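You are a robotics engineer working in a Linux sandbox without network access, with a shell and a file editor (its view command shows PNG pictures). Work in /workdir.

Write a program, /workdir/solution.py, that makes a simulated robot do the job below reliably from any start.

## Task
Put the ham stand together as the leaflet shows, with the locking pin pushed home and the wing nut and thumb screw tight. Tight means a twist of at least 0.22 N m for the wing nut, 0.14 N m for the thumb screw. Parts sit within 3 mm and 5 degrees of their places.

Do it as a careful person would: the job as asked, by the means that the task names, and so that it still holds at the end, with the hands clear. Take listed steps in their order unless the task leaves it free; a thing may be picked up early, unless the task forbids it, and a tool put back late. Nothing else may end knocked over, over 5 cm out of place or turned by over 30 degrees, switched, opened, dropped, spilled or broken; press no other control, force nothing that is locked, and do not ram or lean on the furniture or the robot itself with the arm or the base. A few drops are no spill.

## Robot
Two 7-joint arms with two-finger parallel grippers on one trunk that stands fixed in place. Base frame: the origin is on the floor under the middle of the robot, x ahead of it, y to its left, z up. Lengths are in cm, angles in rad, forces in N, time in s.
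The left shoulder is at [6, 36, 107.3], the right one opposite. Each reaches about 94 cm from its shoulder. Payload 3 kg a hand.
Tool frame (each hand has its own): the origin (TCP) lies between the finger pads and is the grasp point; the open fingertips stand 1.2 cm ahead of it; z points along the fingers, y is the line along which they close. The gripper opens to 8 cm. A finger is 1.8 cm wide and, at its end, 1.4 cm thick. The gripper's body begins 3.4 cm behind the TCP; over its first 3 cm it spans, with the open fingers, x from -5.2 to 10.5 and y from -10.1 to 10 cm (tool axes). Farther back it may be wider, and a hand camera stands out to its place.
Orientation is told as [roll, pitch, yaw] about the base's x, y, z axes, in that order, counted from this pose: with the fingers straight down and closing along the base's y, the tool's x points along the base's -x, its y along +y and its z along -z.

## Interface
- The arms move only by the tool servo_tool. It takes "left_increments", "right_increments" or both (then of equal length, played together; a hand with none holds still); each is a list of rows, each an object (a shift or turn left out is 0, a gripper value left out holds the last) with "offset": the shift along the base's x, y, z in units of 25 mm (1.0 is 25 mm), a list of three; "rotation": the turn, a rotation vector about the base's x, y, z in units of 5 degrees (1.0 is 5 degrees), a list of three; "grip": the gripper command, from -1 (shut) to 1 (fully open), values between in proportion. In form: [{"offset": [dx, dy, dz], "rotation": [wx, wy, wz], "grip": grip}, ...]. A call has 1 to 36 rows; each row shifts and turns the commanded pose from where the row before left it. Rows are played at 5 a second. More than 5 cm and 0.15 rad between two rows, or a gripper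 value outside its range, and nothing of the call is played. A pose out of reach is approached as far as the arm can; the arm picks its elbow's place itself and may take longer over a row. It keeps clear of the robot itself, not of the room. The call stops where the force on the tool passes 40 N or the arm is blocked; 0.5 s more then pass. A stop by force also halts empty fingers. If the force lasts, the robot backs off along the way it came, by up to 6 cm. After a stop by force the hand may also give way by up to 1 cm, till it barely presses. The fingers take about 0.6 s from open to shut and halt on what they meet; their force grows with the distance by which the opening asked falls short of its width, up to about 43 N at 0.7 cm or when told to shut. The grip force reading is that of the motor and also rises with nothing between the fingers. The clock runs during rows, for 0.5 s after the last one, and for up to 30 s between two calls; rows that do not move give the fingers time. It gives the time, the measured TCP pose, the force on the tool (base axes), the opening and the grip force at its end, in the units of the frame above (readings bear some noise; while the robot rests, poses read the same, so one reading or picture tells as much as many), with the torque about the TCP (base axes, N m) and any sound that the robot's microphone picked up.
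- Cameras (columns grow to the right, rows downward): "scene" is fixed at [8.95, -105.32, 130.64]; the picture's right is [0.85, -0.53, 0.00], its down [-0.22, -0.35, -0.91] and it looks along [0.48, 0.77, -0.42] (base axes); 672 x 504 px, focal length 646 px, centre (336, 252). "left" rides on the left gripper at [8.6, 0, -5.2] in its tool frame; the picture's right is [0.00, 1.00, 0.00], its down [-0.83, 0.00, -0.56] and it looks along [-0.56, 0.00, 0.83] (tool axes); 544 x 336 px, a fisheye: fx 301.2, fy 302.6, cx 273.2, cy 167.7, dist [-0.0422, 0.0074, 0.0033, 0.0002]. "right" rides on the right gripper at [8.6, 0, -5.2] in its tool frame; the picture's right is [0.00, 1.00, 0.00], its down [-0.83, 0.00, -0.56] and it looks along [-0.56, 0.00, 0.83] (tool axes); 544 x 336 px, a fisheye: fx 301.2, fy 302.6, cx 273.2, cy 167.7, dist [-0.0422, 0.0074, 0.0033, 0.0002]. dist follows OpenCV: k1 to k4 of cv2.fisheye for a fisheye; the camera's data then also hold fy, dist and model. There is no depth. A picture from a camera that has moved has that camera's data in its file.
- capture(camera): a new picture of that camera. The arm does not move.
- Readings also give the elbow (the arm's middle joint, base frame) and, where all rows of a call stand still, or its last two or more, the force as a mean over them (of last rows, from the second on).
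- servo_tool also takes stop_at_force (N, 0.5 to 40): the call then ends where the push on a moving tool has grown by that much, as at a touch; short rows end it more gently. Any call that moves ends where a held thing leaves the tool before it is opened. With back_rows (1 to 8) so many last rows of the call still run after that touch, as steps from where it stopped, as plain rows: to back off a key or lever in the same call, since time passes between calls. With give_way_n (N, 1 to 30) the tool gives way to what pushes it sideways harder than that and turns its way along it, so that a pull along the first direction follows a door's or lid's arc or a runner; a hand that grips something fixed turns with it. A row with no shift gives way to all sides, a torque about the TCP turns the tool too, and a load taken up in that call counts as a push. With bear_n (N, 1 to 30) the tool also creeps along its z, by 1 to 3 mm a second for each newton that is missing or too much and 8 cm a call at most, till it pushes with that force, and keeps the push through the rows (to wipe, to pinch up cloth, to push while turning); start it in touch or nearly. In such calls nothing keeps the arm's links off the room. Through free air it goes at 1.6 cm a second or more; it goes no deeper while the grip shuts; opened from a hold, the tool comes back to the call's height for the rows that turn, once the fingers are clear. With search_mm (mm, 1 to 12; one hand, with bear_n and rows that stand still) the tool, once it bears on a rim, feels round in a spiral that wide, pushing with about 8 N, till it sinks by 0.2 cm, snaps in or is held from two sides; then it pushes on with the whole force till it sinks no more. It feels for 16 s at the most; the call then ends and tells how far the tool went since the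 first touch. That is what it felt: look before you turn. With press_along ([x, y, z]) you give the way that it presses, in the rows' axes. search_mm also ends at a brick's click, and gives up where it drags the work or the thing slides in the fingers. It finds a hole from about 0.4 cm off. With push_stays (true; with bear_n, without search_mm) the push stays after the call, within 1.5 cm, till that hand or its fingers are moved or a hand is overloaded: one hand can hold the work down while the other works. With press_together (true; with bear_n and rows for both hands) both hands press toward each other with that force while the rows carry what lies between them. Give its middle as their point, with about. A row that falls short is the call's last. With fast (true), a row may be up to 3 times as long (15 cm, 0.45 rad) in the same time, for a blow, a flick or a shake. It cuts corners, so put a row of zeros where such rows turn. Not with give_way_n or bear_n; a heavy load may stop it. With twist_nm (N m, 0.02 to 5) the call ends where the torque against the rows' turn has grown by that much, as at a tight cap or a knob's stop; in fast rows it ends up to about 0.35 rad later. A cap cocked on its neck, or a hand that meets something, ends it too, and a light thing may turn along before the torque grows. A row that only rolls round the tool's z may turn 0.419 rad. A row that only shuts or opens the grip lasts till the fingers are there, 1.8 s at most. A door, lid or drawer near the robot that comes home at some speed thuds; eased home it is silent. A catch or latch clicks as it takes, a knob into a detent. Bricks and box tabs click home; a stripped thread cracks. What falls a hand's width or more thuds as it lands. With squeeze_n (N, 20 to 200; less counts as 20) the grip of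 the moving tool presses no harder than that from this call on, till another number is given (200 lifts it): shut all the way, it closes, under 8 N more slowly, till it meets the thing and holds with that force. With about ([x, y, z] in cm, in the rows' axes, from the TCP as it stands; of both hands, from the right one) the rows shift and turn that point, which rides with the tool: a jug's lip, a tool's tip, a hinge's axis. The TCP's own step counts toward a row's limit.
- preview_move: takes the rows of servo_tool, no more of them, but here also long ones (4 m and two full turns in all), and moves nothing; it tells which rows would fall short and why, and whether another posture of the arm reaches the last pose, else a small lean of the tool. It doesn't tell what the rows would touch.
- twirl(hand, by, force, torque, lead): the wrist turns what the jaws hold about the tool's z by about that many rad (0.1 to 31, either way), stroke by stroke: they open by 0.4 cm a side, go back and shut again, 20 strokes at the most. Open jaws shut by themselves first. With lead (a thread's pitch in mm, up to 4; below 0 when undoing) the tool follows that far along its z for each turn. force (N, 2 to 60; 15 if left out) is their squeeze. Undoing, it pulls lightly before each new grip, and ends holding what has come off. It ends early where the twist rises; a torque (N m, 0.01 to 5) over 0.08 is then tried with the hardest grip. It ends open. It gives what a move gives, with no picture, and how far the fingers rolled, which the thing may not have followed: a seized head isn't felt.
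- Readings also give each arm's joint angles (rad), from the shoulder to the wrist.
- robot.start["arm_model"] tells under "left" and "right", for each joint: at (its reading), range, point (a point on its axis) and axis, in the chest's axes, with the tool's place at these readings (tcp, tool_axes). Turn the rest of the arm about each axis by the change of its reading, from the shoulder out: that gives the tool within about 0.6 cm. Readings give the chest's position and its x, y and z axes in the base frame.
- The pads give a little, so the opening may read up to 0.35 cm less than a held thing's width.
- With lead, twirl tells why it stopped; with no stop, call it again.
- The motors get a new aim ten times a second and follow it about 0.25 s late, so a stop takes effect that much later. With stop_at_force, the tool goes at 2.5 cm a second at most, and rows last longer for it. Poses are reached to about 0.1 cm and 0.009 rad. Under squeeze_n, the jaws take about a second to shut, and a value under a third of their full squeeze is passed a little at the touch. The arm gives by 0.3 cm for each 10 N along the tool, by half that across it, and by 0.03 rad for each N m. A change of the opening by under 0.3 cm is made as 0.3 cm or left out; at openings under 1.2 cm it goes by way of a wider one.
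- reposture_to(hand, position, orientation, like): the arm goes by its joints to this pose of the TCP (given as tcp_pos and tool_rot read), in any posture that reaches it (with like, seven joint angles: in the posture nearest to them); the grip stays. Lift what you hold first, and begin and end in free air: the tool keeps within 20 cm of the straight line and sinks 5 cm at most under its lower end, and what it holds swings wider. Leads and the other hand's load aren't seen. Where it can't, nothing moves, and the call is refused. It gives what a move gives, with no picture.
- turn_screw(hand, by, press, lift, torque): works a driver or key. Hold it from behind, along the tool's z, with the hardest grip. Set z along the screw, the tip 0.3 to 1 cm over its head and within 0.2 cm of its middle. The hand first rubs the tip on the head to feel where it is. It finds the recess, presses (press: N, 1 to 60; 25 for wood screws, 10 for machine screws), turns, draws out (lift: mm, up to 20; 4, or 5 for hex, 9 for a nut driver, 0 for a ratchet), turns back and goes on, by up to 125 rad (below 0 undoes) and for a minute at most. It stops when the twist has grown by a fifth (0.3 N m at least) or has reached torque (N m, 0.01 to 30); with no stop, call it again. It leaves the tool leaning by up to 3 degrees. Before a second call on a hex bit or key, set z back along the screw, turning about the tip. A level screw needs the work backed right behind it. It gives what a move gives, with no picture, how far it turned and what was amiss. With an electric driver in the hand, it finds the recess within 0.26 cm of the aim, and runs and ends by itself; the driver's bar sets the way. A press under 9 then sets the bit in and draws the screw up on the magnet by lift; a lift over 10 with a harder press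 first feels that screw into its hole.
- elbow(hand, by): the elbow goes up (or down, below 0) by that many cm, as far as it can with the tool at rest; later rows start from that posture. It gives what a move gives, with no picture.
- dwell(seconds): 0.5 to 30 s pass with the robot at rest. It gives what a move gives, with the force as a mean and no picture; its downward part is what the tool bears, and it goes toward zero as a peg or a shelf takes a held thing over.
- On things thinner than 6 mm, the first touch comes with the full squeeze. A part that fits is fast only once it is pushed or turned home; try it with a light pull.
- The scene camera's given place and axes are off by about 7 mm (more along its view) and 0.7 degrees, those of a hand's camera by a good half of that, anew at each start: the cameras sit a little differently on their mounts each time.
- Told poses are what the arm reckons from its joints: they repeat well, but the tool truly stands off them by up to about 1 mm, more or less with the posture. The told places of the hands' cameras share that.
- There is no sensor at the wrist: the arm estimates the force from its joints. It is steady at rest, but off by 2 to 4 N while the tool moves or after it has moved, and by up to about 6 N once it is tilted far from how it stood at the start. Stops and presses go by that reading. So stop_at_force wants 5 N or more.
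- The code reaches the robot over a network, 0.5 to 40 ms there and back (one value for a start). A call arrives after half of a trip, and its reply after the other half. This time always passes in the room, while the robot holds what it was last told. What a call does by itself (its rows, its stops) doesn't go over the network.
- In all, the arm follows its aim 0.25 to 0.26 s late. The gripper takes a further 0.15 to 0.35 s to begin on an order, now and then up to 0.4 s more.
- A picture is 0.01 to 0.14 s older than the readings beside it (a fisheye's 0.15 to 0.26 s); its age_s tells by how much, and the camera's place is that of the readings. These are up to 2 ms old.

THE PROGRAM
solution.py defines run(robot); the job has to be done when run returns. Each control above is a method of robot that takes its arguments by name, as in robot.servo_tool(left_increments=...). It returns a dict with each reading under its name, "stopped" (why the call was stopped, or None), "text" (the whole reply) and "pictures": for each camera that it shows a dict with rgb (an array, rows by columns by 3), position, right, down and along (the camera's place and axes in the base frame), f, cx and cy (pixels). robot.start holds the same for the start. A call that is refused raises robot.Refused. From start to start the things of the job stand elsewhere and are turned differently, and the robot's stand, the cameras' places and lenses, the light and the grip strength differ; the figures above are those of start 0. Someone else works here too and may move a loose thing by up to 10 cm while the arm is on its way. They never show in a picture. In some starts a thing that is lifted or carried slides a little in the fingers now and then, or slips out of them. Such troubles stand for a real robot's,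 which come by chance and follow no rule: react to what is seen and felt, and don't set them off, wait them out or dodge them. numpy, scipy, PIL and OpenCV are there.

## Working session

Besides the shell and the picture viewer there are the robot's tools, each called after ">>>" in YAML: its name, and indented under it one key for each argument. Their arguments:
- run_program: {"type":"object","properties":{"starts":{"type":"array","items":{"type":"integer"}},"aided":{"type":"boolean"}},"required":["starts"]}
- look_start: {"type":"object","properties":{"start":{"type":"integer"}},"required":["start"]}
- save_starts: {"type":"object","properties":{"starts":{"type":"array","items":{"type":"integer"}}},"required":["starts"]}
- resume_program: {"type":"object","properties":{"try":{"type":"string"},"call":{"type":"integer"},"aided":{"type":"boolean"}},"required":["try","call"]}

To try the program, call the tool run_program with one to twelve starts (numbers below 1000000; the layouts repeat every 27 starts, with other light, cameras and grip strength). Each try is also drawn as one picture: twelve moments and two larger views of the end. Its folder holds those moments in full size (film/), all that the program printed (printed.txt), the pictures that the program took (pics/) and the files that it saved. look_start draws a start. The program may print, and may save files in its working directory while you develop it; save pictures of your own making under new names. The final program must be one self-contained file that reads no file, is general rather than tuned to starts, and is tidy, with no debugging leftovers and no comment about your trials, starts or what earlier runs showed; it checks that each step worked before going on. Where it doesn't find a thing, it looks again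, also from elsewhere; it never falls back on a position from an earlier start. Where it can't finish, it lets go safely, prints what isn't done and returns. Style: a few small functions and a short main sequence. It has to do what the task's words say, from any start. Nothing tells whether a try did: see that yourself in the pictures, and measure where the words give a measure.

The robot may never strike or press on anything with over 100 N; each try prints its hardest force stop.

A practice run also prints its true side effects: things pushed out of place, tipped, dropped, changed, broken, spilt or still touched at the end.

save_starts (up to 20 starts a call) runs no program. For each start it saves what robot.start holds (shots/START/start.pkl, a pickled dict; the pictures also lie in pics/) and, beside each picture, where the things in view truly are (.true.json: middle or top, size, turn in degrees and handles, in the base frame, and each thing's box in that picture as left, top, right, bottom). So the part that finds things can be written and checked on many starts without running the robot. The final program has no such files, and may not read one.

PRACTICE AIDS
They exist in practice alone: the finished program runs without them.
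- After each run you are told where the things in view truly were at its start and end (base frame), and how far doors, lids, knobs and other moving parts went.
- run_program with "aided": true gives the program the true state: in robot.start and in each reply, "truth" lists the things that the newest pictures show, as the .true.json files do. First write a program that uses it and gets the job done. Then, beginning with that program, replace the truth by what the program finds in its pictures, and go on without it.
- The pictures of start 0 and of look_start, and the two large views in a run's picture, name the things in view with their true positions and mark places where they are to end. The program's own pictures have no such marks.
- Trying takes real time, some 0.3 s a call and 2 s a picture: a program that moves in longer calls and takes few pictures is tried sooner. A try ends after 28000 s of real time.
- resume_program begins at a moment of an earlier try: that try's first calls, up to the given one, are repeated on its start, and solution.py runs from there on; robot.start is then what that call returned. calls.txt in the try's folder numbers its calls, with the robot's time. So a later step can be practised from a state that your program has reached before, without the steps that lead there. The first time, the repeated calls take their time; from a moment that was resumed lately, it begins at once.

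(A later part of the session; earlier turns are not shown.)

```bash
cd /workdir && cat src/c_arm.py src/d_see.py
```

```text
# ---------------------------------------------------------------- the arms

MARGIN = 1.6
BACK = 4.


class Trouble(Exception):
    """A step did not work."""


class Thing:
    """A shape and where it is."""

    def __init__(self, name, shape, at):
        self.name, self.shape, self.pose = name, shape, at

    @property
    def middle(self):
        return carry(self.pose, self.shape.middle)

    def nudge(self, step):
        """Shifts it and turns it about its middle."""
        self.pose = nudge(self.pose @ shift(*self.shape.middle), step) @ shift(*-self.shape.middle)


def clearance(points, things, radii=0., far=3.):
    """For each set of points, or of balls, how far it stays from the things; no more than far is told."""
    flat, radii = points.reshape(-1, 3), np.broadcast_to(radii, points.shape[:-1]).ravel()
    least, low, high = np.full(len(flat), far), points.min(-2), points.max(-2)
    reach = far + radii.max()
    for thing in things:
        corners = carry(thing.pose, thing.shape.corners)
        lo, hi = corners.min(0) - reach, corners.max(0) + reach
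        near = np.flatnonzero(np.repeat(((high > lo) & (low < hi)).all(-1), points.shape[-2]))
        near = near[((flat[near] > lo) & (flat[near] < hi)).all(1)]
        if len(near):
            least[near] = np.minimum(least[near], thing.shape.depth(carry(inv(thing.pose), flat[near])) - radii[near])
    return least.reshape(points.shape[:-1]).min(-1)


class Chain:
    """The kinematics of one arm, for many postures at once."""
    RADII = np.array([6.5, 5.5, 5.5, 6.5, 6.2, 6.5, 6.8, 6.8, 8.5])

    def __init__(self, start, side):
        model, chest = start['arm_model'][side], pose(start['chest position'], np.transpose(start['chest axes']))
        self.at, (self.low, self.high) = np.array(model['at']), np.transpose(model['range'])
        self.points, self.axes = carry(chest, model['point']), unit(np.array(model['axis']) @ chest[:3, :3].T)
        self.tool, self.mirror = read_pose(start, side), np.sign(self.axes[0, 2])
        self.low, self.high = self.low + (.2, .1, 1.5, .55, .9, .9, .12), self.high - (.2, .1, 1.5, .15, .9, .15, .12)

    def forward(self, q):
        """The tool's poses, and a point and the axis of each joint."""
        frame, points, axes = np.tile(np.eye(4), (len(q), 1, 1)), [], []
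        for point, axis, angle in zip(self.points, self.axes, (q - self.at).T[..., None, None]):
            points.append(carry(frame, point[None])[:, 0])
            axes.append(frame[:, :3, :3] @ axis)
            spin = np.zeros((4, 4))
            spin[:3] = np.c_[np.cross(np.eye(3), axis), np.cross(point, axis)]
            frame = frame @ (np.eye(4) + np.sin(angle) * spin + (1 - np.cos(angle)) * (spin @ spin))
        return frame @ self.tool, np.stack(points, 1), np.stack(axes, 1)

    def seed(self, tools):
        """Elbow-up postures that point the arm at the tools and roll the hand like them."""
        way = tools[:, :3, 3] - 20 * tools[:, :3, 2] - self.points[0]
        q = np.tile([0, .4, 0, 1.7, 0, 1.5, 0], (len(tools), 1))
        q[:, 0] = np.arctan2(way[:, 1], way[:, 0]) * self.mirror
        now, _, axes = self.forward(q)
        spin = tools[:, :3, :3] @ np.swapaxes(now[:, :3, :3], 1, 2)
        sine = (axes[:, 6] * np.cross(np.swapaxes(now[:, :3, :3], 1, 2), np.swapaxes(tools[:, :3, :3], 1, 2)).sum(1)).sum(1)
        cosine = np.trace(spin, axis1=1, axis2=2) - (now[:, :3, 2] * tools[:, :3, 2]).sum(1)
        middle = (self.low[6] + self.high[6]) / 2
        q[:, 6] = (np.arctan2(sine, cosine) - middle + np.pi) % (2 * np.pi) + middle - np.pi
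        return q

    def solve(self, tools, q=None, pull=.1, rounds=16):
        """Postures that come nearest to the tool poses, and the strain in each: infinite where it falls short."""
        q = self.seed(tools) if q is None else np.array(np.broadcast_to(q, (len(tools), 7)))
        for left in range(rounds, -1, -1):
            now, points, axes = self.forward(q)
            miss = np.c_[(tools - now)[:, :3, 3] / 30, np.cross(now[:, :3, :3], tools[:, :3, :3], axis=1).sum(2) / 2]
            if left:
                rates = np.concatenate([np.cross(axes, now[:, None, :3, 3] - points) / 30, axes], 2)
                ease = -pull * (left > 4) * q * (0, 0, 1, 0, .5, 0, 0)
                wanted = miss - (ease[:, None] @ rates)[:, 0]
                rates = rates * np.where((q <= self.low) | (q >= self.high), .1 if left % 4 else 1, 1)[..., None]
                step = ease + (rates @ np.linalg.solve(np.swapaxes(rates, 1, 2) @ rates + .003 * np.eye(6), wanted[..., None]))[..., 0]
                q = (q + step / np.maximum(1, abs(step).max(1, keepdims=True) / .4)).clip(self.low, self.high)
        room = np.minimum(q - self.low, self.high - q)
        strain = ((1 - room / .4).clip(0) ** 2).sum(1) + .3 * (q[:, 2] ** 2 + q[:, 4] ** 2)
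        facing = (now[:, :3, :3] * tools[:, :3, :3]).sum((1, 2)) > 2
        return q, np.where((np.linalg.norm(miss, axis=1) < .003) & facing, strain, np.inf)

    def balls(self, q):
        """Where the balls lie that enclose the wrist and the forearm."""
        tool, points, axes = self.forward(q)
        forearm = [points[:, 5] + self.mirror * (inward * axes[:, 5] - back * axes[:, 4])
                   for back, inward in ((0, 0), (0, 7.5), (9, 6.5), (19, 2), (28, 0))]
        return np.stack([tool[:, :3, 3] - back * tool[:, :3, 2] for back in (14, 19, 25)] + forearm + [points[:, 3]], 1)


def read_pose(reply, side):
    return pose(reply[side + '_tcp_pos'], Rotation.from_euler('xyz', reply[side + '_tool_rot']).as_matrix()) @ turn(Y, 180)


def row_for(a, b):
    step = gap(a, b)
    return dict(offset=list(step[:3] / 2.5), rotation=list(np.degrees(step[3:]) / 5))


def jaws(width):
    return dict(grip=float(np.clip(width / 4 - 1, -1, 1)))


class Arm:
    """One arm: its latest readings, what it holds, and its moves."""

    def __init__(self, robot, side):
        self.robot, self.side, self.chain = robot, side, Chain(robot.start, side)
        self.held = self.hold = self.leg = None
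        self.shunned = []
        self.note(robot.start)
        lens = robot.start['pictures'][side]
        self.mount = inv(self.tool) @ pose(lens['position'], Rotation.from_matrix(np.c_[lens['right'], lens['down'], lens['along']]).as_matrix())

    def note(self, reply):
        side = self.side
        self.tool, self.joints = read_pose(reply, side), np.array(reply[side + '_joint angles'])
        self.width = reply[side + '_grip_width']
        if self.held:
            self.held.pose = self.tool @ self.hold
            if self.width < self.leg.grasp.width - .55:
                name, self.held = self.held.name, None
                raise Trouble('the %s has slipped out' % name)
        return reply

    def play(self, rows, **options):
        return self.note(self.robot.servo_tool(**{self.side + '_increments': rows}, **options))

    def follow(self, poses, **options):
        """Takes the tool through poses that lie a row apart.  Tells why it was stopped, if it was."""
        for first in range(0, len(poses), 36):
            piece = list(poses[first:first + 36])
            rows = [row_for(a, b) for a, b in zip([self.tool if first == 0 else poses[first - 1]] + piece, piece)]
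            stopped = self.play(rows, **options)['stopped']
            if stopped:
                return stopped

    def move(self, to, step=2., **options):
        """A straight move."""
        return self.follow(between([self.tool, to], step), **options)

    def settle(self, to):
        """Goes to a pose near by as exactly as the joints' steps allow."""
        for _ in range(5):
            self.move(to, step=.4)
            if apart(self.tool, to)[0] < .045:
                break

    def bear(self, way, newtons, rows=8, **options):
        """Creeps on till the hand pushes with a force."""
        return self.play([{}] * rows, bear_n=newtons, press_along=list(way), **options)

    def twist(self, count):
        """The torque about the upright, as a mean of some readings at rest."""
        return np.mean([self.robot.dwell(seconds=.5)[self.side + '_wrist_torque'][2] for _ in range(count)])

    def roll(self, degrees, pace, before=(), after=(), **options):
        """Rolls the tool about its own z, by so many degrees a row."""
        count = int(abs(degrees) / pace) + 1
        return self.play([*before, *[dict(rotation=list(self.tool[:3, 2] * degrees / count / 5))] * count, *after], **options)['stopped']

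    def grip(self, width, **options):
        self.play([jaws(width), {}], **options)

    def body(self):
        """This arm as a thing in the other one's way."""
        balls = carry(inv(self.tool), self.chain.balls(self.joints[None])[0])
        cube = lathe((.5, -1), (1.05, -.45), (1.05, .45), (.5, 1), n=8)
        bodies = HAND + [carry(finger, body) for finger in fingers(self.width) for body in FINGER]
        return Thing(self.side + ' arm', Solid(bodies + [at + r * cube for at, r in zip(balls, self.chain.RADII)]), self.tool)

    def room(self, q, things, tools=None, width=None):
        """The clearance of the arm, and of what it holds, in each of these postures."""
        points = hand_points(self.width if width is None else width)
        if self.held:
            points = np.vstack([points, carry(self.hold, self.held.shape.skin)])
        tools = self.chain.forward(q)[0] if tools is None else tools
        return np.minimum(clearance(carry(tools, points), things), clearance(self.chain.balls(q), things, self.chain.RADII))

    def route(self, to, end, things):
        """The shortest clear chain of straight joint moves to a posture, by way of postures round both ends."""
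        scattered = np.random.default_rng(0).normal((-.5, 0, 1), 1, (60, 3)) * np.linspace(1.5, 9, 60)[:, None]
        offsets = np.vstack([np.outer((3, 6, 10, 15, 22, 30), Z), scattered])
        nodes = np.vstack([self.chain.solve(np.array([shift(*offset) @ at for offset in offsets]), q)[0]
                           for at, q in ((self.tool, self.joints), (to, end))])
        nodes = np.vstack([self.joints, end, nodes[self.room(nodes, things) > MARGIN]])
        rooms = self.room(nodes, things)
        rooms[:2] -= .1 + abs(rooms[:2]) / 2
        lengths = np.linalg.norm((nodes[:, None] - nodes) * (1, 1, .7, .7, .4, .4, .2), axis=2) + .1

        @functools.cache
        def clear(a, b):
            way = abs(nodes[b] - nodes[a]).max()
            share = np.linspace(0, 1, int(way / .03) + 3)
            needed = np.minimum(np.minimum(rooms[a] + 3 * way * share, rooms[b] + 3 * way * (1 - share)), MARGIN - .1)
            q = nodes[a] + share[:, None] * (nodes[b] - nodes[a])
            return all((self.room(q[k::3], things) >= needed[k::3]).all() for k in (1, 0, 2))

        for _ in range(600):
            before, path = dijkstra(lengths, indices=0, return_predecessors=True)[1], [1]
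            if before[1] < 0:
                break
            while path[0]:
                path.insert(0, before[path[0]])
            edges = sorted(zip(path, path[1:]), key=lambda edge: rooms[list(edge)].min())
            blocked = next((edge for edge in edges if not clear(*edge)), None)
            if not blocked:
                return nodes[path]
            lengths[blocked] = 0
        raise Trouble('the %s arm finds no free way' % self.side)

    def travel(self, to, things):
        """Goes to a pose round whatever is in the way."""
        for _ in range(3):
            (end,), (strain,) = self.chain.solve(to[None], self.chain.solve((to @ shift(z=BACK))[None])[0], pull=0)
            if np.isinf(strain):
                raise Trouble('the %s arm cannot reach' % self.side)
            corners, poses = self.route(to, end, things), [self.tool]
            for a, b in zip(corners, corners[1:]):
                tools = self.chain.forward(np.linspace(a, b, 30))[0]
                errors = np.linspace(gap(tools[0], poses[-1]), gap(tools[-1], to) * (b == end).all(), 30)
                poses += between([nudge(*pair) for pair in zip(tools, errors)], 3.)
            stopped = self.follow(poses[1:])
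            if stopped:
                raise Trouble(stopped)
            distance, angle = apart(self.tool, to)
            if distance < .4 and angle < 2:
                return
        raise Trouble('the %s arm falls short' % self.side)


def between(poses, step):
    """Poses along a path, at most step cm and 7 degrees apart and closer at its ends; the first is left out."""
    steps = np.array([gap(a, b) for a, b in zip(poses, poses[1:])])
    along = np.r_[0, np.cumsum(np.maximum(np.linalg.norm(steps[:, :3], axis=1) / step, np.linalg.norm(steps[:, 3:], axis=1) / .12) + 1e-6)]
    for count in itertools.count(max(1, int(along[-1]))):
        pace = np.minimum(np.minimum(np.arange(count) + 1, count - np.arange(count)) * max(.3, .6 / step), 1)
        if pace.sum() >= along[-1]:
            break
    places = np.interp(np.cumsum(pace) / pace.sum() * along[-1], along, np.arange(len(poses)))
    return [nudge(poses[k], steps[k] * (place - k)) for place in places for k in [min(int(place), len(steps) - 1)]]


# ---------------------------------------------------------------- seeing

FINGER_SOLID = Solid(FINGER)
DICE = np.random.default_rng(0).normal(size=(1500, 6)) * np.linspace(0, 1, 1500)[:, None] ** .15


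class View:
    """A picture from a hand's camera, taken at rest."""

    def __init__(self, arm):
        arm.note(arm.robot.dwell(seconds=.5))
        self.lens = arm.robot.capture(camera=arm.side)['pictures'][arm.side]
        self.arm, self.tool, self.error = arm, arm.tool, np.zeros(6)
        self.blinds = [Thing('finger', FINGER_SOLID, arm.tool @ finger) for finger in fingers(arm.width)]
        self.image = cv2.GaussianBlur(255 * (self.lens['rgb'].astype(np.float32) / 255) ** 1.5, (0, 0), .7)
        self.size = np.array(self.image.shape[1::-1])
        self.discount([])

    @property
    def camera(self):
        return nudge(self.tool @ self.arm.mount, self.error) if self.error.any() else self.tool @ self.arm.mount

    def project(self, x, y, z):
        """The columns and rows of points that are given in the camera's frame."""
        lens, r = self.lens, np.sqrt(x * x + y * y) + 1e-6
        angle = np.arctan2(r, z)
        square, bent = np.minimum(angle, 1.3) ** 2, 0
        for k in lens['dist'][::-1]:
            bent = (bent + float(k)) * square
        bent = (bent + 1) * angle / r
        return x * bent * float(lens['f']) + float(lens['cx']), y * bent * float(lens['fy']) + float(lens['cy'])

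    def pixels(self, points):
        return np.stack(self.project(*carry(inv(self.camera), points).T), -1)

    def covers(self, points, margin):
        pixels = self.pixels(points)
        return ((pixels > -margin) & (pixels < self.size - 1 + margin)).all(-1)

    def sees(self, points, others):
        """Which of the points are in the picture and not hidden."""
        eye, seen = self.camera[:3, 3], self.covers(points, -4)
        rays = unit(points - eye)
        for other in list(others) + self.blinds:
            to = other.middle - eye
            near = np.flatnonzero(seen & (to @ to - (rays @ to) ** 2 < other.shape.radius ** 2))
            if len(near):
                back = inv(other.pose)
                seen[near] = ~other.shape.hides(carry(back, points[near]), carry(back, eye))
        return seen

    def outline(self, thing, others=None):
        """The points of a thing's edges that it and the others don't hide, their pixels, the edges' normals and lengths."""
        rows = thing.shape.outline(carry(inv(thing.pose), self.camera[:3, 3]))
        if others is not None:
            rows = rows[self.sees(carry(thing.pose, rows[:, :3]), [other for other in others if other is not thing])]
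        points = carry(thing.pose, rows[:, :3])
        pixels = self.pixels(points)
        along = (self.pixels(points + .01 * rows[:, 3:6] @ thing.pose[:3, :3].T) - pixels) * 100
        return points, pixels, unit(along)[:, ::-1] * (1, -1), np.linalg.norm(along, axis=1) * rows[:, 12]

    def offsets(self, pixels, normals, reach):
        """How far along each normal the picture has its edge, and how clear that is, from 0 to 1."""
        steps = np.arange(-reach - 1, reach + 1.01, .5)
        lines = pixels[:, None] + steps[:, None] * normals[:, None]
        lines = [(lines + k * normals[:, None, ::-1] * (1, -1)).astype(np.float32) for k in (-1, 0, 1)]
        profile = np.mean([cv2.remap(self.image, line, None, cv2.INTER_LINEAR, borderMode=cv2.BORDER_REPLICATE) for line in lines], 0)
        slope = np.linalg.norm(profile[:, 2:] - profile[:, :-2], axis=2) / (2 * np.sqrt(profile.mean((1, 2)) + 8))[:, None]
        peak = (slope[:, 1:-1] >= slope[:, :-2]) & (slope[:, 1:-1] > slope[:, 2:])
        merit = peak * np.sqrt(slope[:, 1:-1]) * np.exp(-(steps[2:-2] / reach) ** 2)
        row, best = np.arange(len(pixels)), merit.argmax(1)
        a, b, c = (slope[row, best + k] for k in range(3))
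        offset = steps[best + 2] + (.25 * (a - c) / np.minimum(a - 2 * b + c, -1e-6)).clip(-.5, .5)
        return offset, (merit[row, best] > 0) * (b > .12) * b / (b + .4)

    def discount(self, things):
        """Leaves what these things cover out of the edge maps; of a wide slab, only its rim."""
        self.maps, self.covered = {}, np.zeros(self.size[::-1], np.uint8)
        for thing in things + self.blinds:
            for body in thing.shape.bodies:
                corners = carry(thing.pose, body.hull.points)
                if body.hull.area > 1000:
                    _, pixels, normals, lengths = self.outline(thing, [])
                    ends = pixels[:, None] + (lengths[:, None] * normals[:, ::-1] * (1, -1))[:, None] * [[-.5], [.5]]
                    cv2.polylines(self.covered, ends.round().astype(np.int32), False, 1, 2)
                elif self.covers(corners, 20).any():
                    rim = cv2.convexHull(self.pixels(corners).round().astype(np.int32))
                    cv2.polylines(cv2.fillConvexPoly(self.covered, rim, 1), [rim], True, 1, 2)

    def edge_maps(self, reach):
        """For eight directions: how much more of such an edge lies within reach of a pixel than is usual there."""
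        if reach not in self.maps:
            rows, columns = np.gradient(self.image, axis=(0, 1))
            square = ((columns + 1j * rows) ** 2).sum(2) / (cv2.blur(self.image.mean(2), (9, 9)) + 8)
            slope, angle = np.sqrt(abs(square)).astype(np.float32), np.angle(square) / 2
            grid, across = np.mgrid[:self.size[1], :self.size[0]][::-1], np.array([np.cos(angle), np.sin(angle)])
            crest = np.all([slope >= cv2.remap(slope, *(grid + k * across).astype(np.float32), cv2.INTER_LINEAR) for k in (1, -1)], 0)
            maps, crest = [], crest & (self.covered == 0)
            for way in np.arange(8) * np.pi / 8:
                edges = crest * (slope > .12) * slope / (slope + .4) * np.exp(-6 * np.sin(angle - way) ** 2)
                near = cv2.dilate(edges.astype(np.float32), cv2.getStructuringElement(cv2.MORPH_ELLIPSE, (2 * reach - 1,) * 2))
                maps.append(cv2.GaussianBlur(near, (0, 0), .3 + reach / 3) - .7 * cv2.GaussianBlur(near, (0, 0), 4 * reach) - .03)
            self.maps[reach] = np.pad((np.array(maps) * (self.covered == 0))[:, 2:-2, 2:-2], ((0, 0), (2, 2), (2, 2)))
        return self.maps[reach]

    def matches(self, thing, steps, blur, count, others=None):
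        """The edge maps' values at so many points of a thing's outline, after each of many small steps of it."""
        points, _, normals, lengths = self.outline(thing, others)
        if lengths.sum() < 20:
            return np.zeros((len(steps), 0), np.float32)
        picks = np.searchsorted(np.cumsum(lengths), np.arange(.5, count) / count * lengths.sum())
        points, ways = points[picks], np.round(np.arctan2(*normals[picks].T[::-1]) * 8 / np.pi).astype(np.int32) % 8
        back, (width, height) = inv(self.camera), map(int, self.size)
        maps = self.edge_maps(int(np.clip(blur * self.lens['f'] / np.linalg.norm(carry(back, thing.middle)) + 1, 2, 5)))
        rates = np.concatenate([np.tile(np.eye(3)[:, None], (1, count, 1)), np.cross(np.eye(3)[:, None], points - thing.middle)])
        rates = np.concatenate([rates @ back[:3, :3].T, carry(back, points)[None]]).transpose(2, 0, 1)
        columns, rows = self.project(*np.c_[steps, np.ones(len(steps))].astype(np.float32) @ rates.astype(np.float32))
        columns, rows = ((at + .5).clip(0, most - 1).astype(np.int32) for at, most in ((columns, width), (rows, height)))
        return maps.take((ways * height + rows) * width + columns)


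def merits(thing, steps, views, *options):
    """How strongly the pictures speak for a thing after each of many steps."""
    values = np.hstack([np.zeros((len(steps), 0), np.float32)] + [view.matches(thing, steps, *options) for view in views])
    return values.sum(1) / np.sqrt((values != 0).sum(1) + 40)


def search(shape, poses, spots, step, views, count):
    """So many different poses, out of all poses at all spots, in which a shape matches the pictures best."""
    found, best = [], []
    cells = np.unique(np.floor((spots - spots.min(0)) / max(13, 1.2 * shape.radius)), axis=0, return_inverse=True)[1]
    for near in (spots[cells == cell] for cell in range(cells.max() + 1)):
        seeing = [view for view in views if view.covers(near, 0).any()]
        for at in poses:
            scores = merits(Thing('', shape, shift(*near.mean(0)) @ at), np.c_[near - near.mean(0), 0 * near], seeing, .6 * step, 40)
            found += [(scores[k], near[k], at) for k in np.argsort(-scores)[:3]]
    for _, spot, at in sorted(found, key=lambda entry: -entry[0]):
        if all(mismatch(shape, shift(*spot) @ at, other) > 2.5 * step for other in best):
            best.append(shift(*spot) @ at)
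            if len(best) == count:
                break
    return best


def mismatch(shape, a, b):
    """How far at most the corners of a shape in one pose are from any in another."""
    corners = shape.corners[::1 + len(shape.corners) // 24]
    return np.linalg.norm(carry(a, corners)[:, None] - carry(b, shape.corners), axis=2).min(1).max()


def spread(shifts, turns, frame=np.eye(4)):
    """How far a pose may be off: cm along the axes of a frame and degrees about them."""
    return np.kron(np.eye(2), frame[:3, :3]) * np.r_[np.broadcast_to(shifts, 3), np.radians(np.broadcast_to(turns, 3))]


def rough_fit(thing, loose, views, others):
    """Moves a thing, within its spread, to about where its edges match the pictures best."""
    x = np.zeros(6)
    for scale in (1.3, .6, .3):
        steps = scale * DICE
        scores = merits(thing, steps @ loose.T, views, .3 * scale * abs(loose[:3]).max(), 100, others) - .03 * ((x + steps) ** 2).sum(1)
        x += steps[scores.argmax()]
        thing.nudge(loose @ steps[scores.argmax()])


def fit(loose, views, others, reaches=(4, 3, 2, 1.5), calibrate=False):
    """Moves things, given with their spreads, until their edges lie on those in the pictures.

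    The cameras' mounts are fitted too if asked.  Tells for each thing how well it agrees, from 0 to 1.
    """
    arms = list(dict.fromkeys(view.arm for view in views)) if calibrate else []
    spreads = dict(loose) | {view: spread(.04, .05) for view in views[len(views) == 1:]} | {arm: spread(.5, .6) for arm in arms}
    columns = {key: slice(6 * k, 6 * k + 6) for k, key in enumerate(spreads)}
    x, scores = np.zeros(6 * len(spreads)), np.zeros(len(loose))
    for reach in reaches:
        parts = []
        for view, (k, thing) in itertools.product(views, enumerate(loose)):
            points, pixels, normals, lengths = view.outline(thing, others)
            if len(points):
                pull = np.stack([((view.pixels(points + .01 * e) - pixels) * normals).sum(1) * 100 for e in np.eye(3)], 1)
                rates = np.zeros((len(points), len(x)))
                about_eye = -np.c_[pull, np.cross(points - view.camera[:3, 3], pull)]
                for key, rate in ((thing, np.c_[pull, np.cross(points - thing.middle, pull)]), (view, about_eye),
                                  (view.arm, about_eye @ np.kron(np.eye(2), view.tool[:3, :3]))):
                    if key in spreads:
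                        rates[:, columns[key]] = rate @ spreads[key]
                parts.append((rates, *view.offsets(pixels, normals, reach), np.minimum(lengths / 4, 1), np.full(len(points), k)))
        if not parts:
            break
        rates, offsets, clear, lengths, owners = map(np.concatenate, zip(*parts))
        step = np.zeros(len(x))
        for _ in range(6):
            weights = clear * lengths / (1 + ((offsets - rates @ step) / (reach / 3)) ** 2) ** 2
            step = np.linalg.solve(rates.T @ (rates * weights[:, None]) + np.eye(len(x)), rates.T @ (weights * offsets) - x)
        x += step
        for key in spreads:
            change = spreads[key] @ step[columns[key]]
            if key in loose:
                key.nudge(change)
            elif key in arms:
                key.mount = nudge(key.mount, change)
            else:
                key.error = key.error + change
        hits = clear * lengths * np.exp(-(offsets - rates @ step) ** 2)
        scores = np.bincount(owners, hits, len(loose)) / (np.bincount(owners, lengths, len(loose)) + 5)
    for view in views:
        view.error = np.zeros(6)
    return scores
```

```bash
cd /workdir && cat src/e_plan.py src/f_bench.py
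```

```text
# ---------------------------------------------------------------- planning

Stop = collections.namedtuple('Stop', 'pose way cost fold', defaults=(0, None))
Leg = collections.namedtuple('Leg', 'cost arm grasp source target')
NO_LEG = Leg(np.inf, None, None, None, None)
LIFT = 3.5 * Z


def tool_costs(arm, tools, widths, way, things):
    """The cost of bringing the open hand to each pose from behind, and of drawing it away along the way."""
    costs, least = np.full(len(tools), np.inf), np.ones(len(tools))
    good = np.flatnonzero(tools[:, 2, 2] < .1)
    if len(good):
        good = good[clearance(carry(tools[good], np.vstack(HAND)), things, far=.5) > .08]
    q = np.zeros((len(tools), 7))
    if len(good):
        q[good], costs[good] = arm.chain.solve(tools[good])
    for moved in (tools, tools @ shift(z=-BACK), shift(*way) @ tools, tools @ shift(z=-BACK / 3), shift(*.4 * unit(way)) @ tools):
        for width in set(widths[np.isfinite(costs)]):
            good = np.flatnonzero(np.isfinite(costs) & (widths == width))
            there, strain = arm.chain.solve(moved[good], q[good], pull=0, rounds=4)
            room = np.minimum(clearance(carry(moved[good], hand_points(width + SLACK)), things, far=.6),
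                              clearance(arm.chain.balls(there), things, arm.chain.RADII, far=.6))
            least[good] = np.minimum(least[good], room + .4 * (moved is tools))
            costs[good] = np.where(room > .08, np.maximum(costs[good], strain), np.inf)
    good = np.flatnonzero(np.isfinite(costs))
    if len(good):
        costs[good] += 3 * (clearance(carry(shift(z=5) @ tools[good] @ shift(z=-BACK), HAND_SKIN), things, far=1.) < 1)
    for tool in arm.shunned:
        costs += 5 * np.exp(-((tools - tool) ** 2 * (4, 4, 4, .05)).sum((1, 2)))
    return costs + 1.5 * (1 + tools[:, 2, 2]) + 8 * (1 - least / .6).clip(0) ** 2


def visit(arm, kind, stop, grasps, things):
    """What it costs an arm to hold a part at a stop by each grasp, and the best of the like poses of the part."""
    likes = stop.pose @ turns(stop.fold or kind.fold)
    tools = (likes @ np.array([grasp.tool for grasp in grasps])[:, None]).reshape(-1, 4, 4)
    widths = np.repeat([grasp.width for grasp in grasps], len(likes))
    costs = tool_costs(arm, tools, widths, stop.way, things).reshape(-1, len(likes))
    return costs.min(1) + [grasp.cost for grasp in grasps], likes[costs.argmin(1)]


def plan(arms, kind, source, target, waysides, things, apt=lambda arm, grasp: True):
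    """The first carry of the cheapest chain found that takes a part from source to target by wayside stops."""
    tables = collections.defaultdict(lambda: np.full(len(kind.grasps), np.nan))

    def costs(arm, stop, which):
        table = tables[arm, id(stop)]
        new = which[np.isnan(table[which])]
        if len(new):
            table[new] = visit(arm, kind, stop, [kind.grasps[k] for k in new], things)[0]
        return table[which]

    def carry_by(arm, a, b):
        which = np.flatnonzero([b is not target or apt(arm, grasp) for grasp in kind.grasps])
        which = which[np.isfinite(costs(arm, b if b is target else a, which))]
        if not len(which):
            return NO_LEG
        total = costs(arm, a, which) + costs(arm, b, which) + b.cost
        return Leg(total.min(), arm, kind.grasps[which[total.argmin()]], a, b)

    def leg(a, b):
        return min((carry_by(arm, a, b) for arm in arms), key=lambda option: option.cost)

    first = leg(source, target)
    best, ahead, behind = first.cost, [], []
    for count, stop in enumerate(waysides):
        if best < 6 + count / 6:
            break
        ahead.append(leg(source, stop))
        behind.append(leg(stop, target))
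        if ahead[-1].cost + behind[-1].cost < best:
            best, first = ahead[-1].cost + behind[-1].cost, ahead[-1]
    if best < np.inf:
        return first
    ahead, behind = (sorted((a for a in legs if a.cost < np.inf), key=lambda a: a.cost) for legs in (ahead, behind))
    for a, b in sorted(itertools.product(ahead, behind), key=lambda pair: pair[0].cost + pair[1].cost):
        if leg(a.target, b.source).cost < np.inf:
            return a
    return NO_LEG


def waysides(kind, tops, things):
    """Free places on level tops where a part can be put down for a new grasp; the handiest first."""
    stops = []
    for top, spots in tops:
        for spot, rest in itertools.product(spots, kind.headings(kind.rests[:kind.steady], 30)):
            at = top.pose @ shift(*spot) @ rest
            points = carry(at, kind.skin)
            feet = carry(inv(top.pose), points[points[:, 2] < points[:, 2].min() + .1]) - spot
            borne = feet[top.shape.depth(feet + spot - .2 * Z) < 0]
            steady = len(borne) == len(feet) or len(borne) > 2 and (borne.min(0)[:2] < -1.2).all() and (borne.max(0)[:2] > 1.2).all()
            if steady and clearance(points[None] + .7 * Z, things)[0] > .6:
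                stops.append(Stop(at, LIFT, 2 + np.hypot(at[0, 3] - 55, at[1, 3]) / 20))
    return sorted(stops, key=lambda stop: stop.cost)


# ---------------------------------------------------------------- the bench

TABLE = 80.
DOWN = turn(Y, 180)
SEEN, SURE = .3, .42


def on_top(cm=.3, degrees=3.):
    return spread((cm, cm, .03), (.1, .1, degrees))


def in_hand(arm, loose=1.):
    small = loose * (arm.held.shape.radius < 3)
    return spread((.15 * loose, .03, .1 * loose), (.5 + 3 * small, 3 * (loose + small), 1 + small), arm.tool)


class Bench:
    """The two arms and all that is known to stand before them."""

    def __init__(self, robot):
        self.arms = [Arm(robot, side) for side in ('left', 'right')]
        self.things, self.done, self.missing, self.rounds, self.first = {}, [], [], itertools.count(), None

    def other(self, arm):
        return self.arms[arm is self.arms[0]]

    def fences(self, part=None):
        """The table, and the room to keep out of: behind and beside the work, and where a missing part may be."""
        board, base = self.first = self.first or (self.things['board'].pose, self.things['base'].pose)
        back, end = 14.7, carry(inv(board), base[:3, 3])[0] + 23.4 + 8 * abs(board[:3, 1] @ base[:3, 0])
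        if part:
            back = max(back, carry(inv(board) @ part.pose, part.shape.corners)[:, 1].max() + 1.5)
        bodies = [box(-80, 120, -45, 80, -30, 0), box(-60, 100, 40, 80, 0, 50), box(-60, -25, -12, 80, 0, 21),
                  prism(0, -60, 100, (back, 0), (back, 3.8), (back + 1.7, 5.4), (80, 5.4), (80, 0)),
                  prism(0, end, 120, (-14, 0), (0, 26.7), (80, 26.7), (80, 0))]
        if self.missing:
            bodies.append(box(-24, 22, -16, 20, 0, 1.4 + max(LEAFLET[name][0].high[2] for name in self.missing)))
        return [Thing('fence', Solid([body]), board) for body in bodies]

    def obstacles(self, arm=None, part=None):
        """All that is in an arm's way, but for the part it works on."""
        things = [thing for thing in self.things.values() if thing is not part and not (arm and thing is arm.held)]
        return things + self.fences(part or arm and arm.held) + ([self.other(arm).body()] if arm else [])

    def travel(self, arm, to):
        arm.travel(to, self.obstacles(arm))

    def park(self, arm):
        rest = shift(40, -45 * arm.chain.mirror, 114) @ DOWN
        if apart(arm.tool, rest)[0] > 2:
            self.travel(arm, rest)

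    def measure(self, loose, views, **options):
        """Fits things to pictures and tells how well each agrees; what a hand holds is known anew by that."""
        others = list(self.things.values())
        for thing in loose:
            rough_fit(thing, loose[thing], views, others)
        scores = fit(loose, views, others, **options)
        for arm in self.arms:
            if arm.held in loose:
                arm.hold = inv(arm.tool) @ arm.held.pose
        return scores

    def look(self, arm, point, distance, unlike=()):
        """Takes a picture of a point from a free place, unlike the places of some earlier pictures."""
        self.park(self.other(arm))
        turns = [turn(Z, yaw) @ turn(Y, -pitch) @ DOWN for yaw in range(0, 360, 20) for pitch in (-30, -15, 0, 15, 30)]
        aims = [np.array((0, -.1, 1)) * distance * k for k in (1, 1.2, 1.4)]
        tools = np.array([shift(*point - carry(at @ arm.mount, aim)) @ at for at in turns for aim in aims])
        eyes, things = (tools @ arm.mount)[:, :3, 3], self.obstacles(arm)
        q, costs = arm.chain.solve(tools)
        costs += .3 * abs(q - arm.joints).sum(1) + 3 * (1 - unit(eyes - point)[:, 2]) + 4 * np.linalg.norm(eyes - point, axis=1) / distance
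        for view in unlike:
            costs += 2 * np.exp(-(np.array([apart(view.tool, at)[1] for at in tools]) / 50) ** 2)
            costs += 2 * np.exp(-(np.linalg.norm(eyes - view.camera[:3, 3], axis=1) / (.4 * distance)) ** 2)
        costs[arm.room(q, things, tools) < 2.5] = np.inf
        for k in np.argsort(costs)[:np.isfinite(costs).sum()]:
            sight = np.linspace(point + 4 * unit(eyes[k] - point), eyes[k], 30)
            if clearance(sight[None], self.things.values())[0] > .5:
                arm.travel(tools[k], things)
                return View(arm)
        raise Trouble('the %s arm finds no place to look from' % arm.side)

    def looks(self, point, distances, arm=None):
        """Pictures of a point from different sides."""
        views = []
        for distance in distances:
            views.append(self.look(arm or self.arms[int(point[1] < 0)], point, distance, views))
        return views


# ---------------------------------------------------------------- finding things

def grid(centre, reach, step):
    """Spots on the table round a point."""
    spots = np.mgrid[-reach:reach:step, -reach:reach:step, :1].reshape(3, -1).T + (step / 2, step / 2, 0)
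    return spots[np.linalg.norm(spots, axis=1) < reach] + (*centre[:2], TABLE)


def resting_spots(bench, centre, reach, step):
    """Where a part may rest near a point: on the table, on the board or the base, or on the crockery behind them."""
    spots, tops = grid(centre, reach, step), [bench.things['board'], bench.things['base']]
    outside = [(abs(carry(inv(top.pose), spots)[:, :2]) - top.shape.high[:2]).max(1) for top in tops]
    back = carry(inv(tops[0].pose), spots)[:, 1]
    levels = [(0, (np.min(outside, 0) > -1.5) & (back > -16.5)), (1.4, outside[0] < 1.5), (2.8, outside[1] < 1.5), (3.7, back > 18)]
    return np.vstack([spots[where] + height * Z for height, where in levels])


def guesses(bench, thing, poses, spots, step, views):
    """Poses of a thing that the pictures speak for, each after its score; the best comes first."""
    others, found = [other for other in bench.things.values() if other is not thing], []
    for view in views:
        view.discount(others)
    for thing.pose in search(thing.shape, poses, spots, step, views, 6):
        score, = bench.measure({thing: spread(.7 * step, np.degrees(step / thing.shape.radius))}, views)
        if clearance(carry(thing.pose, thing.shape.corners)[None], others)[0] > -.5:
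            found.append((score, thing.pose))
    for view in views:
        view.discount([])
    return sorted(found, key=lambda guess: -guess[0])


def calibrate(bench, views):
    """Fits the cameras' mounts along with all that has been found."""
    loose = {thing: spread(.1, 1) if thing.name in LEAFLET else on_top(.5, 2) for thing in bench.things.values()}
    return fit(loose, views, list(loose), (14, 10, 7, 5, 3, 2, 1.5, 1.5)[4 * (len(loose) > 2):], calibrate=True)


def find_tops(bench, old):
    """Finds the board and the base, first from afar, and tells the pictures that it took."""
    table = Thing('table', Solid([box(48, 150, -100, 100, 0, TABLE + 24)]), np.eye(4))
    aside = 3 * np.sin(2 * next(bench.rounds))
    for arm in bench.arms:
        arm.travel(shift(44, aside - 24 * arm.chain.mirror, TABLE + 40) @ DOWN, [table, bench.other(arm).body(), *old.values()])
    views, found = [View(arm) for arm in bench.arms], {}
    for name, shape, yaws in (('board', BOARD, range(-135, -44, 3)), ('base', BASE, range(0, 360, 3))):
        top = Thing(name, shape, None)
        best = guesses(bench, top, [turn(Z, yaw) for yaw in yaws], grid((70, 0), 42, 1.2), 1.2, views)
        if not best or best[0][0] < .2:
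            raise Trouble('the %s is not in sight' % name)
        top.pose = shift(*best[0][1][:2, 3], TABLE) @ turn(Z, heading(best[0][1]))
        found[name] = top
    bench.things.update(found)
    for name in bench.done:
        bench.things[name] = Thing(name, old[name].shape, found['base'].pose @ inv(old['base'].pose) @ old[name].pose)
    for arm, top in zip(bench.arms, found.values()):
        views += bench.looks(top.middle, (27,) * 4, arm)
    if calibrate(bench, views)[:2].min() < SEEN:
        raise Trouble('the board and the base are not clear in the pictures')
    return views


def confirm(bench, part, poses, views):
    """Whether the pictures show a part in one of some likely poses."""
    for part.pose in poses:
        if bench.measure({part: spread((.15, .15, .05), 1.5)}, views)[0] > SEEN + .05:
            return True
    return False


def scrutinize(bench, part, at, step):
    """Looks closely where a part may be: the best score, its pose and the pictures."""
    kind, part.pose = part.shape, at
    try:
        views = bench.looks(part.middle, (12 + 1.5 * kind.radius,) * 3)
    except Trouble:
        return 0, at, []
    spots = resting_spots(bench, part.middle, 1 + kind.radius / 3, step)
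    found = [(bench.measure({part: spread(step, np.degrees(step / kind.radius))}, views)[0], part.pose)]
    found += guesses(bench, part, kind.headings(kind.leans, min(20, np.degrees(step / kind.radius))), spots, step, views)
    return *max(found, key=lambda guess: guess[0]), views


def locate(bench, part, views, last):
    """Finds a part where it was last, or else anywhere; tells the pictures that it took of it."""
    kind, found = part.shape, []
    step = min(1.2, kind.radius / 4.5)
    tried = [scrutinize(bench, part, at, .8 * step) for at in last]
    spots = resting_spots(bench, carry(bench.things['board'].pose, (10, 4, 0)), 38 + 20 * len(last), step)
    for rest in kind.rests:
        if all(guess[0] < SURE for guess in tried + found):
            found += guesses(bench, part, kind.headings([rest], np.degrees(step / kind.radius)), spots, step, views)
    for _, at in sorted(found, key=lambda guess: -guess[0]):
        if len(tried) < 6 and all(score < SURE and np.linalg.norm(carry(at - other, kind.middle)) > 2 for score, other, _ in tried):
            tried.append(scrutinize(bench, part, at, .8 * step))
    score, part.pose, close = max(tried, key=lambda guess: guess[0], default=(0, None, None))
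    if score < SEEN:
        raise Trouble('the %s is not in sight' % part.name)
    return close


def take_stock(bench, doubted=None):
    """Finds everything anew; a doubted part is not expected where it was."""
    old, bench.things = bench.things, {}
    bench.missing = sorted((name for name in LEAFLET if name not in bench.done), key=lambda name: -LEAFLET[name][0].high[2])
    views = find_tops(bench, old)
    board = bench.things['board'].pose
    for name in list(bench.missing):
        part, likely = Thing(name, LEAFLET[name][0], None), [board @ HOLDERS[name]] if name in HOLDERS else []
        if name in old and name != doubted:
            likely += [old[name].pose, board @ inv(old['board'].pose) @ old[name].pose]
        if confirm(bench, part, likely, views[2:]):
            bench.things[name] = part
            bench.missing.remove(name)
    while bench.missing:
        part = Thing(bench.missing[0], LEAFLET[bench.missing[0]][0], None)
        views += locate(bench, part, views[:10], [old[part.name].pose] if part.name in old else [])
        bench.things[bench.missing.pop(0)] = part
    calibrate(bench, views + bench.looks(bench.things['base'].middle, (17, 17), bench.arms[1]))
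```

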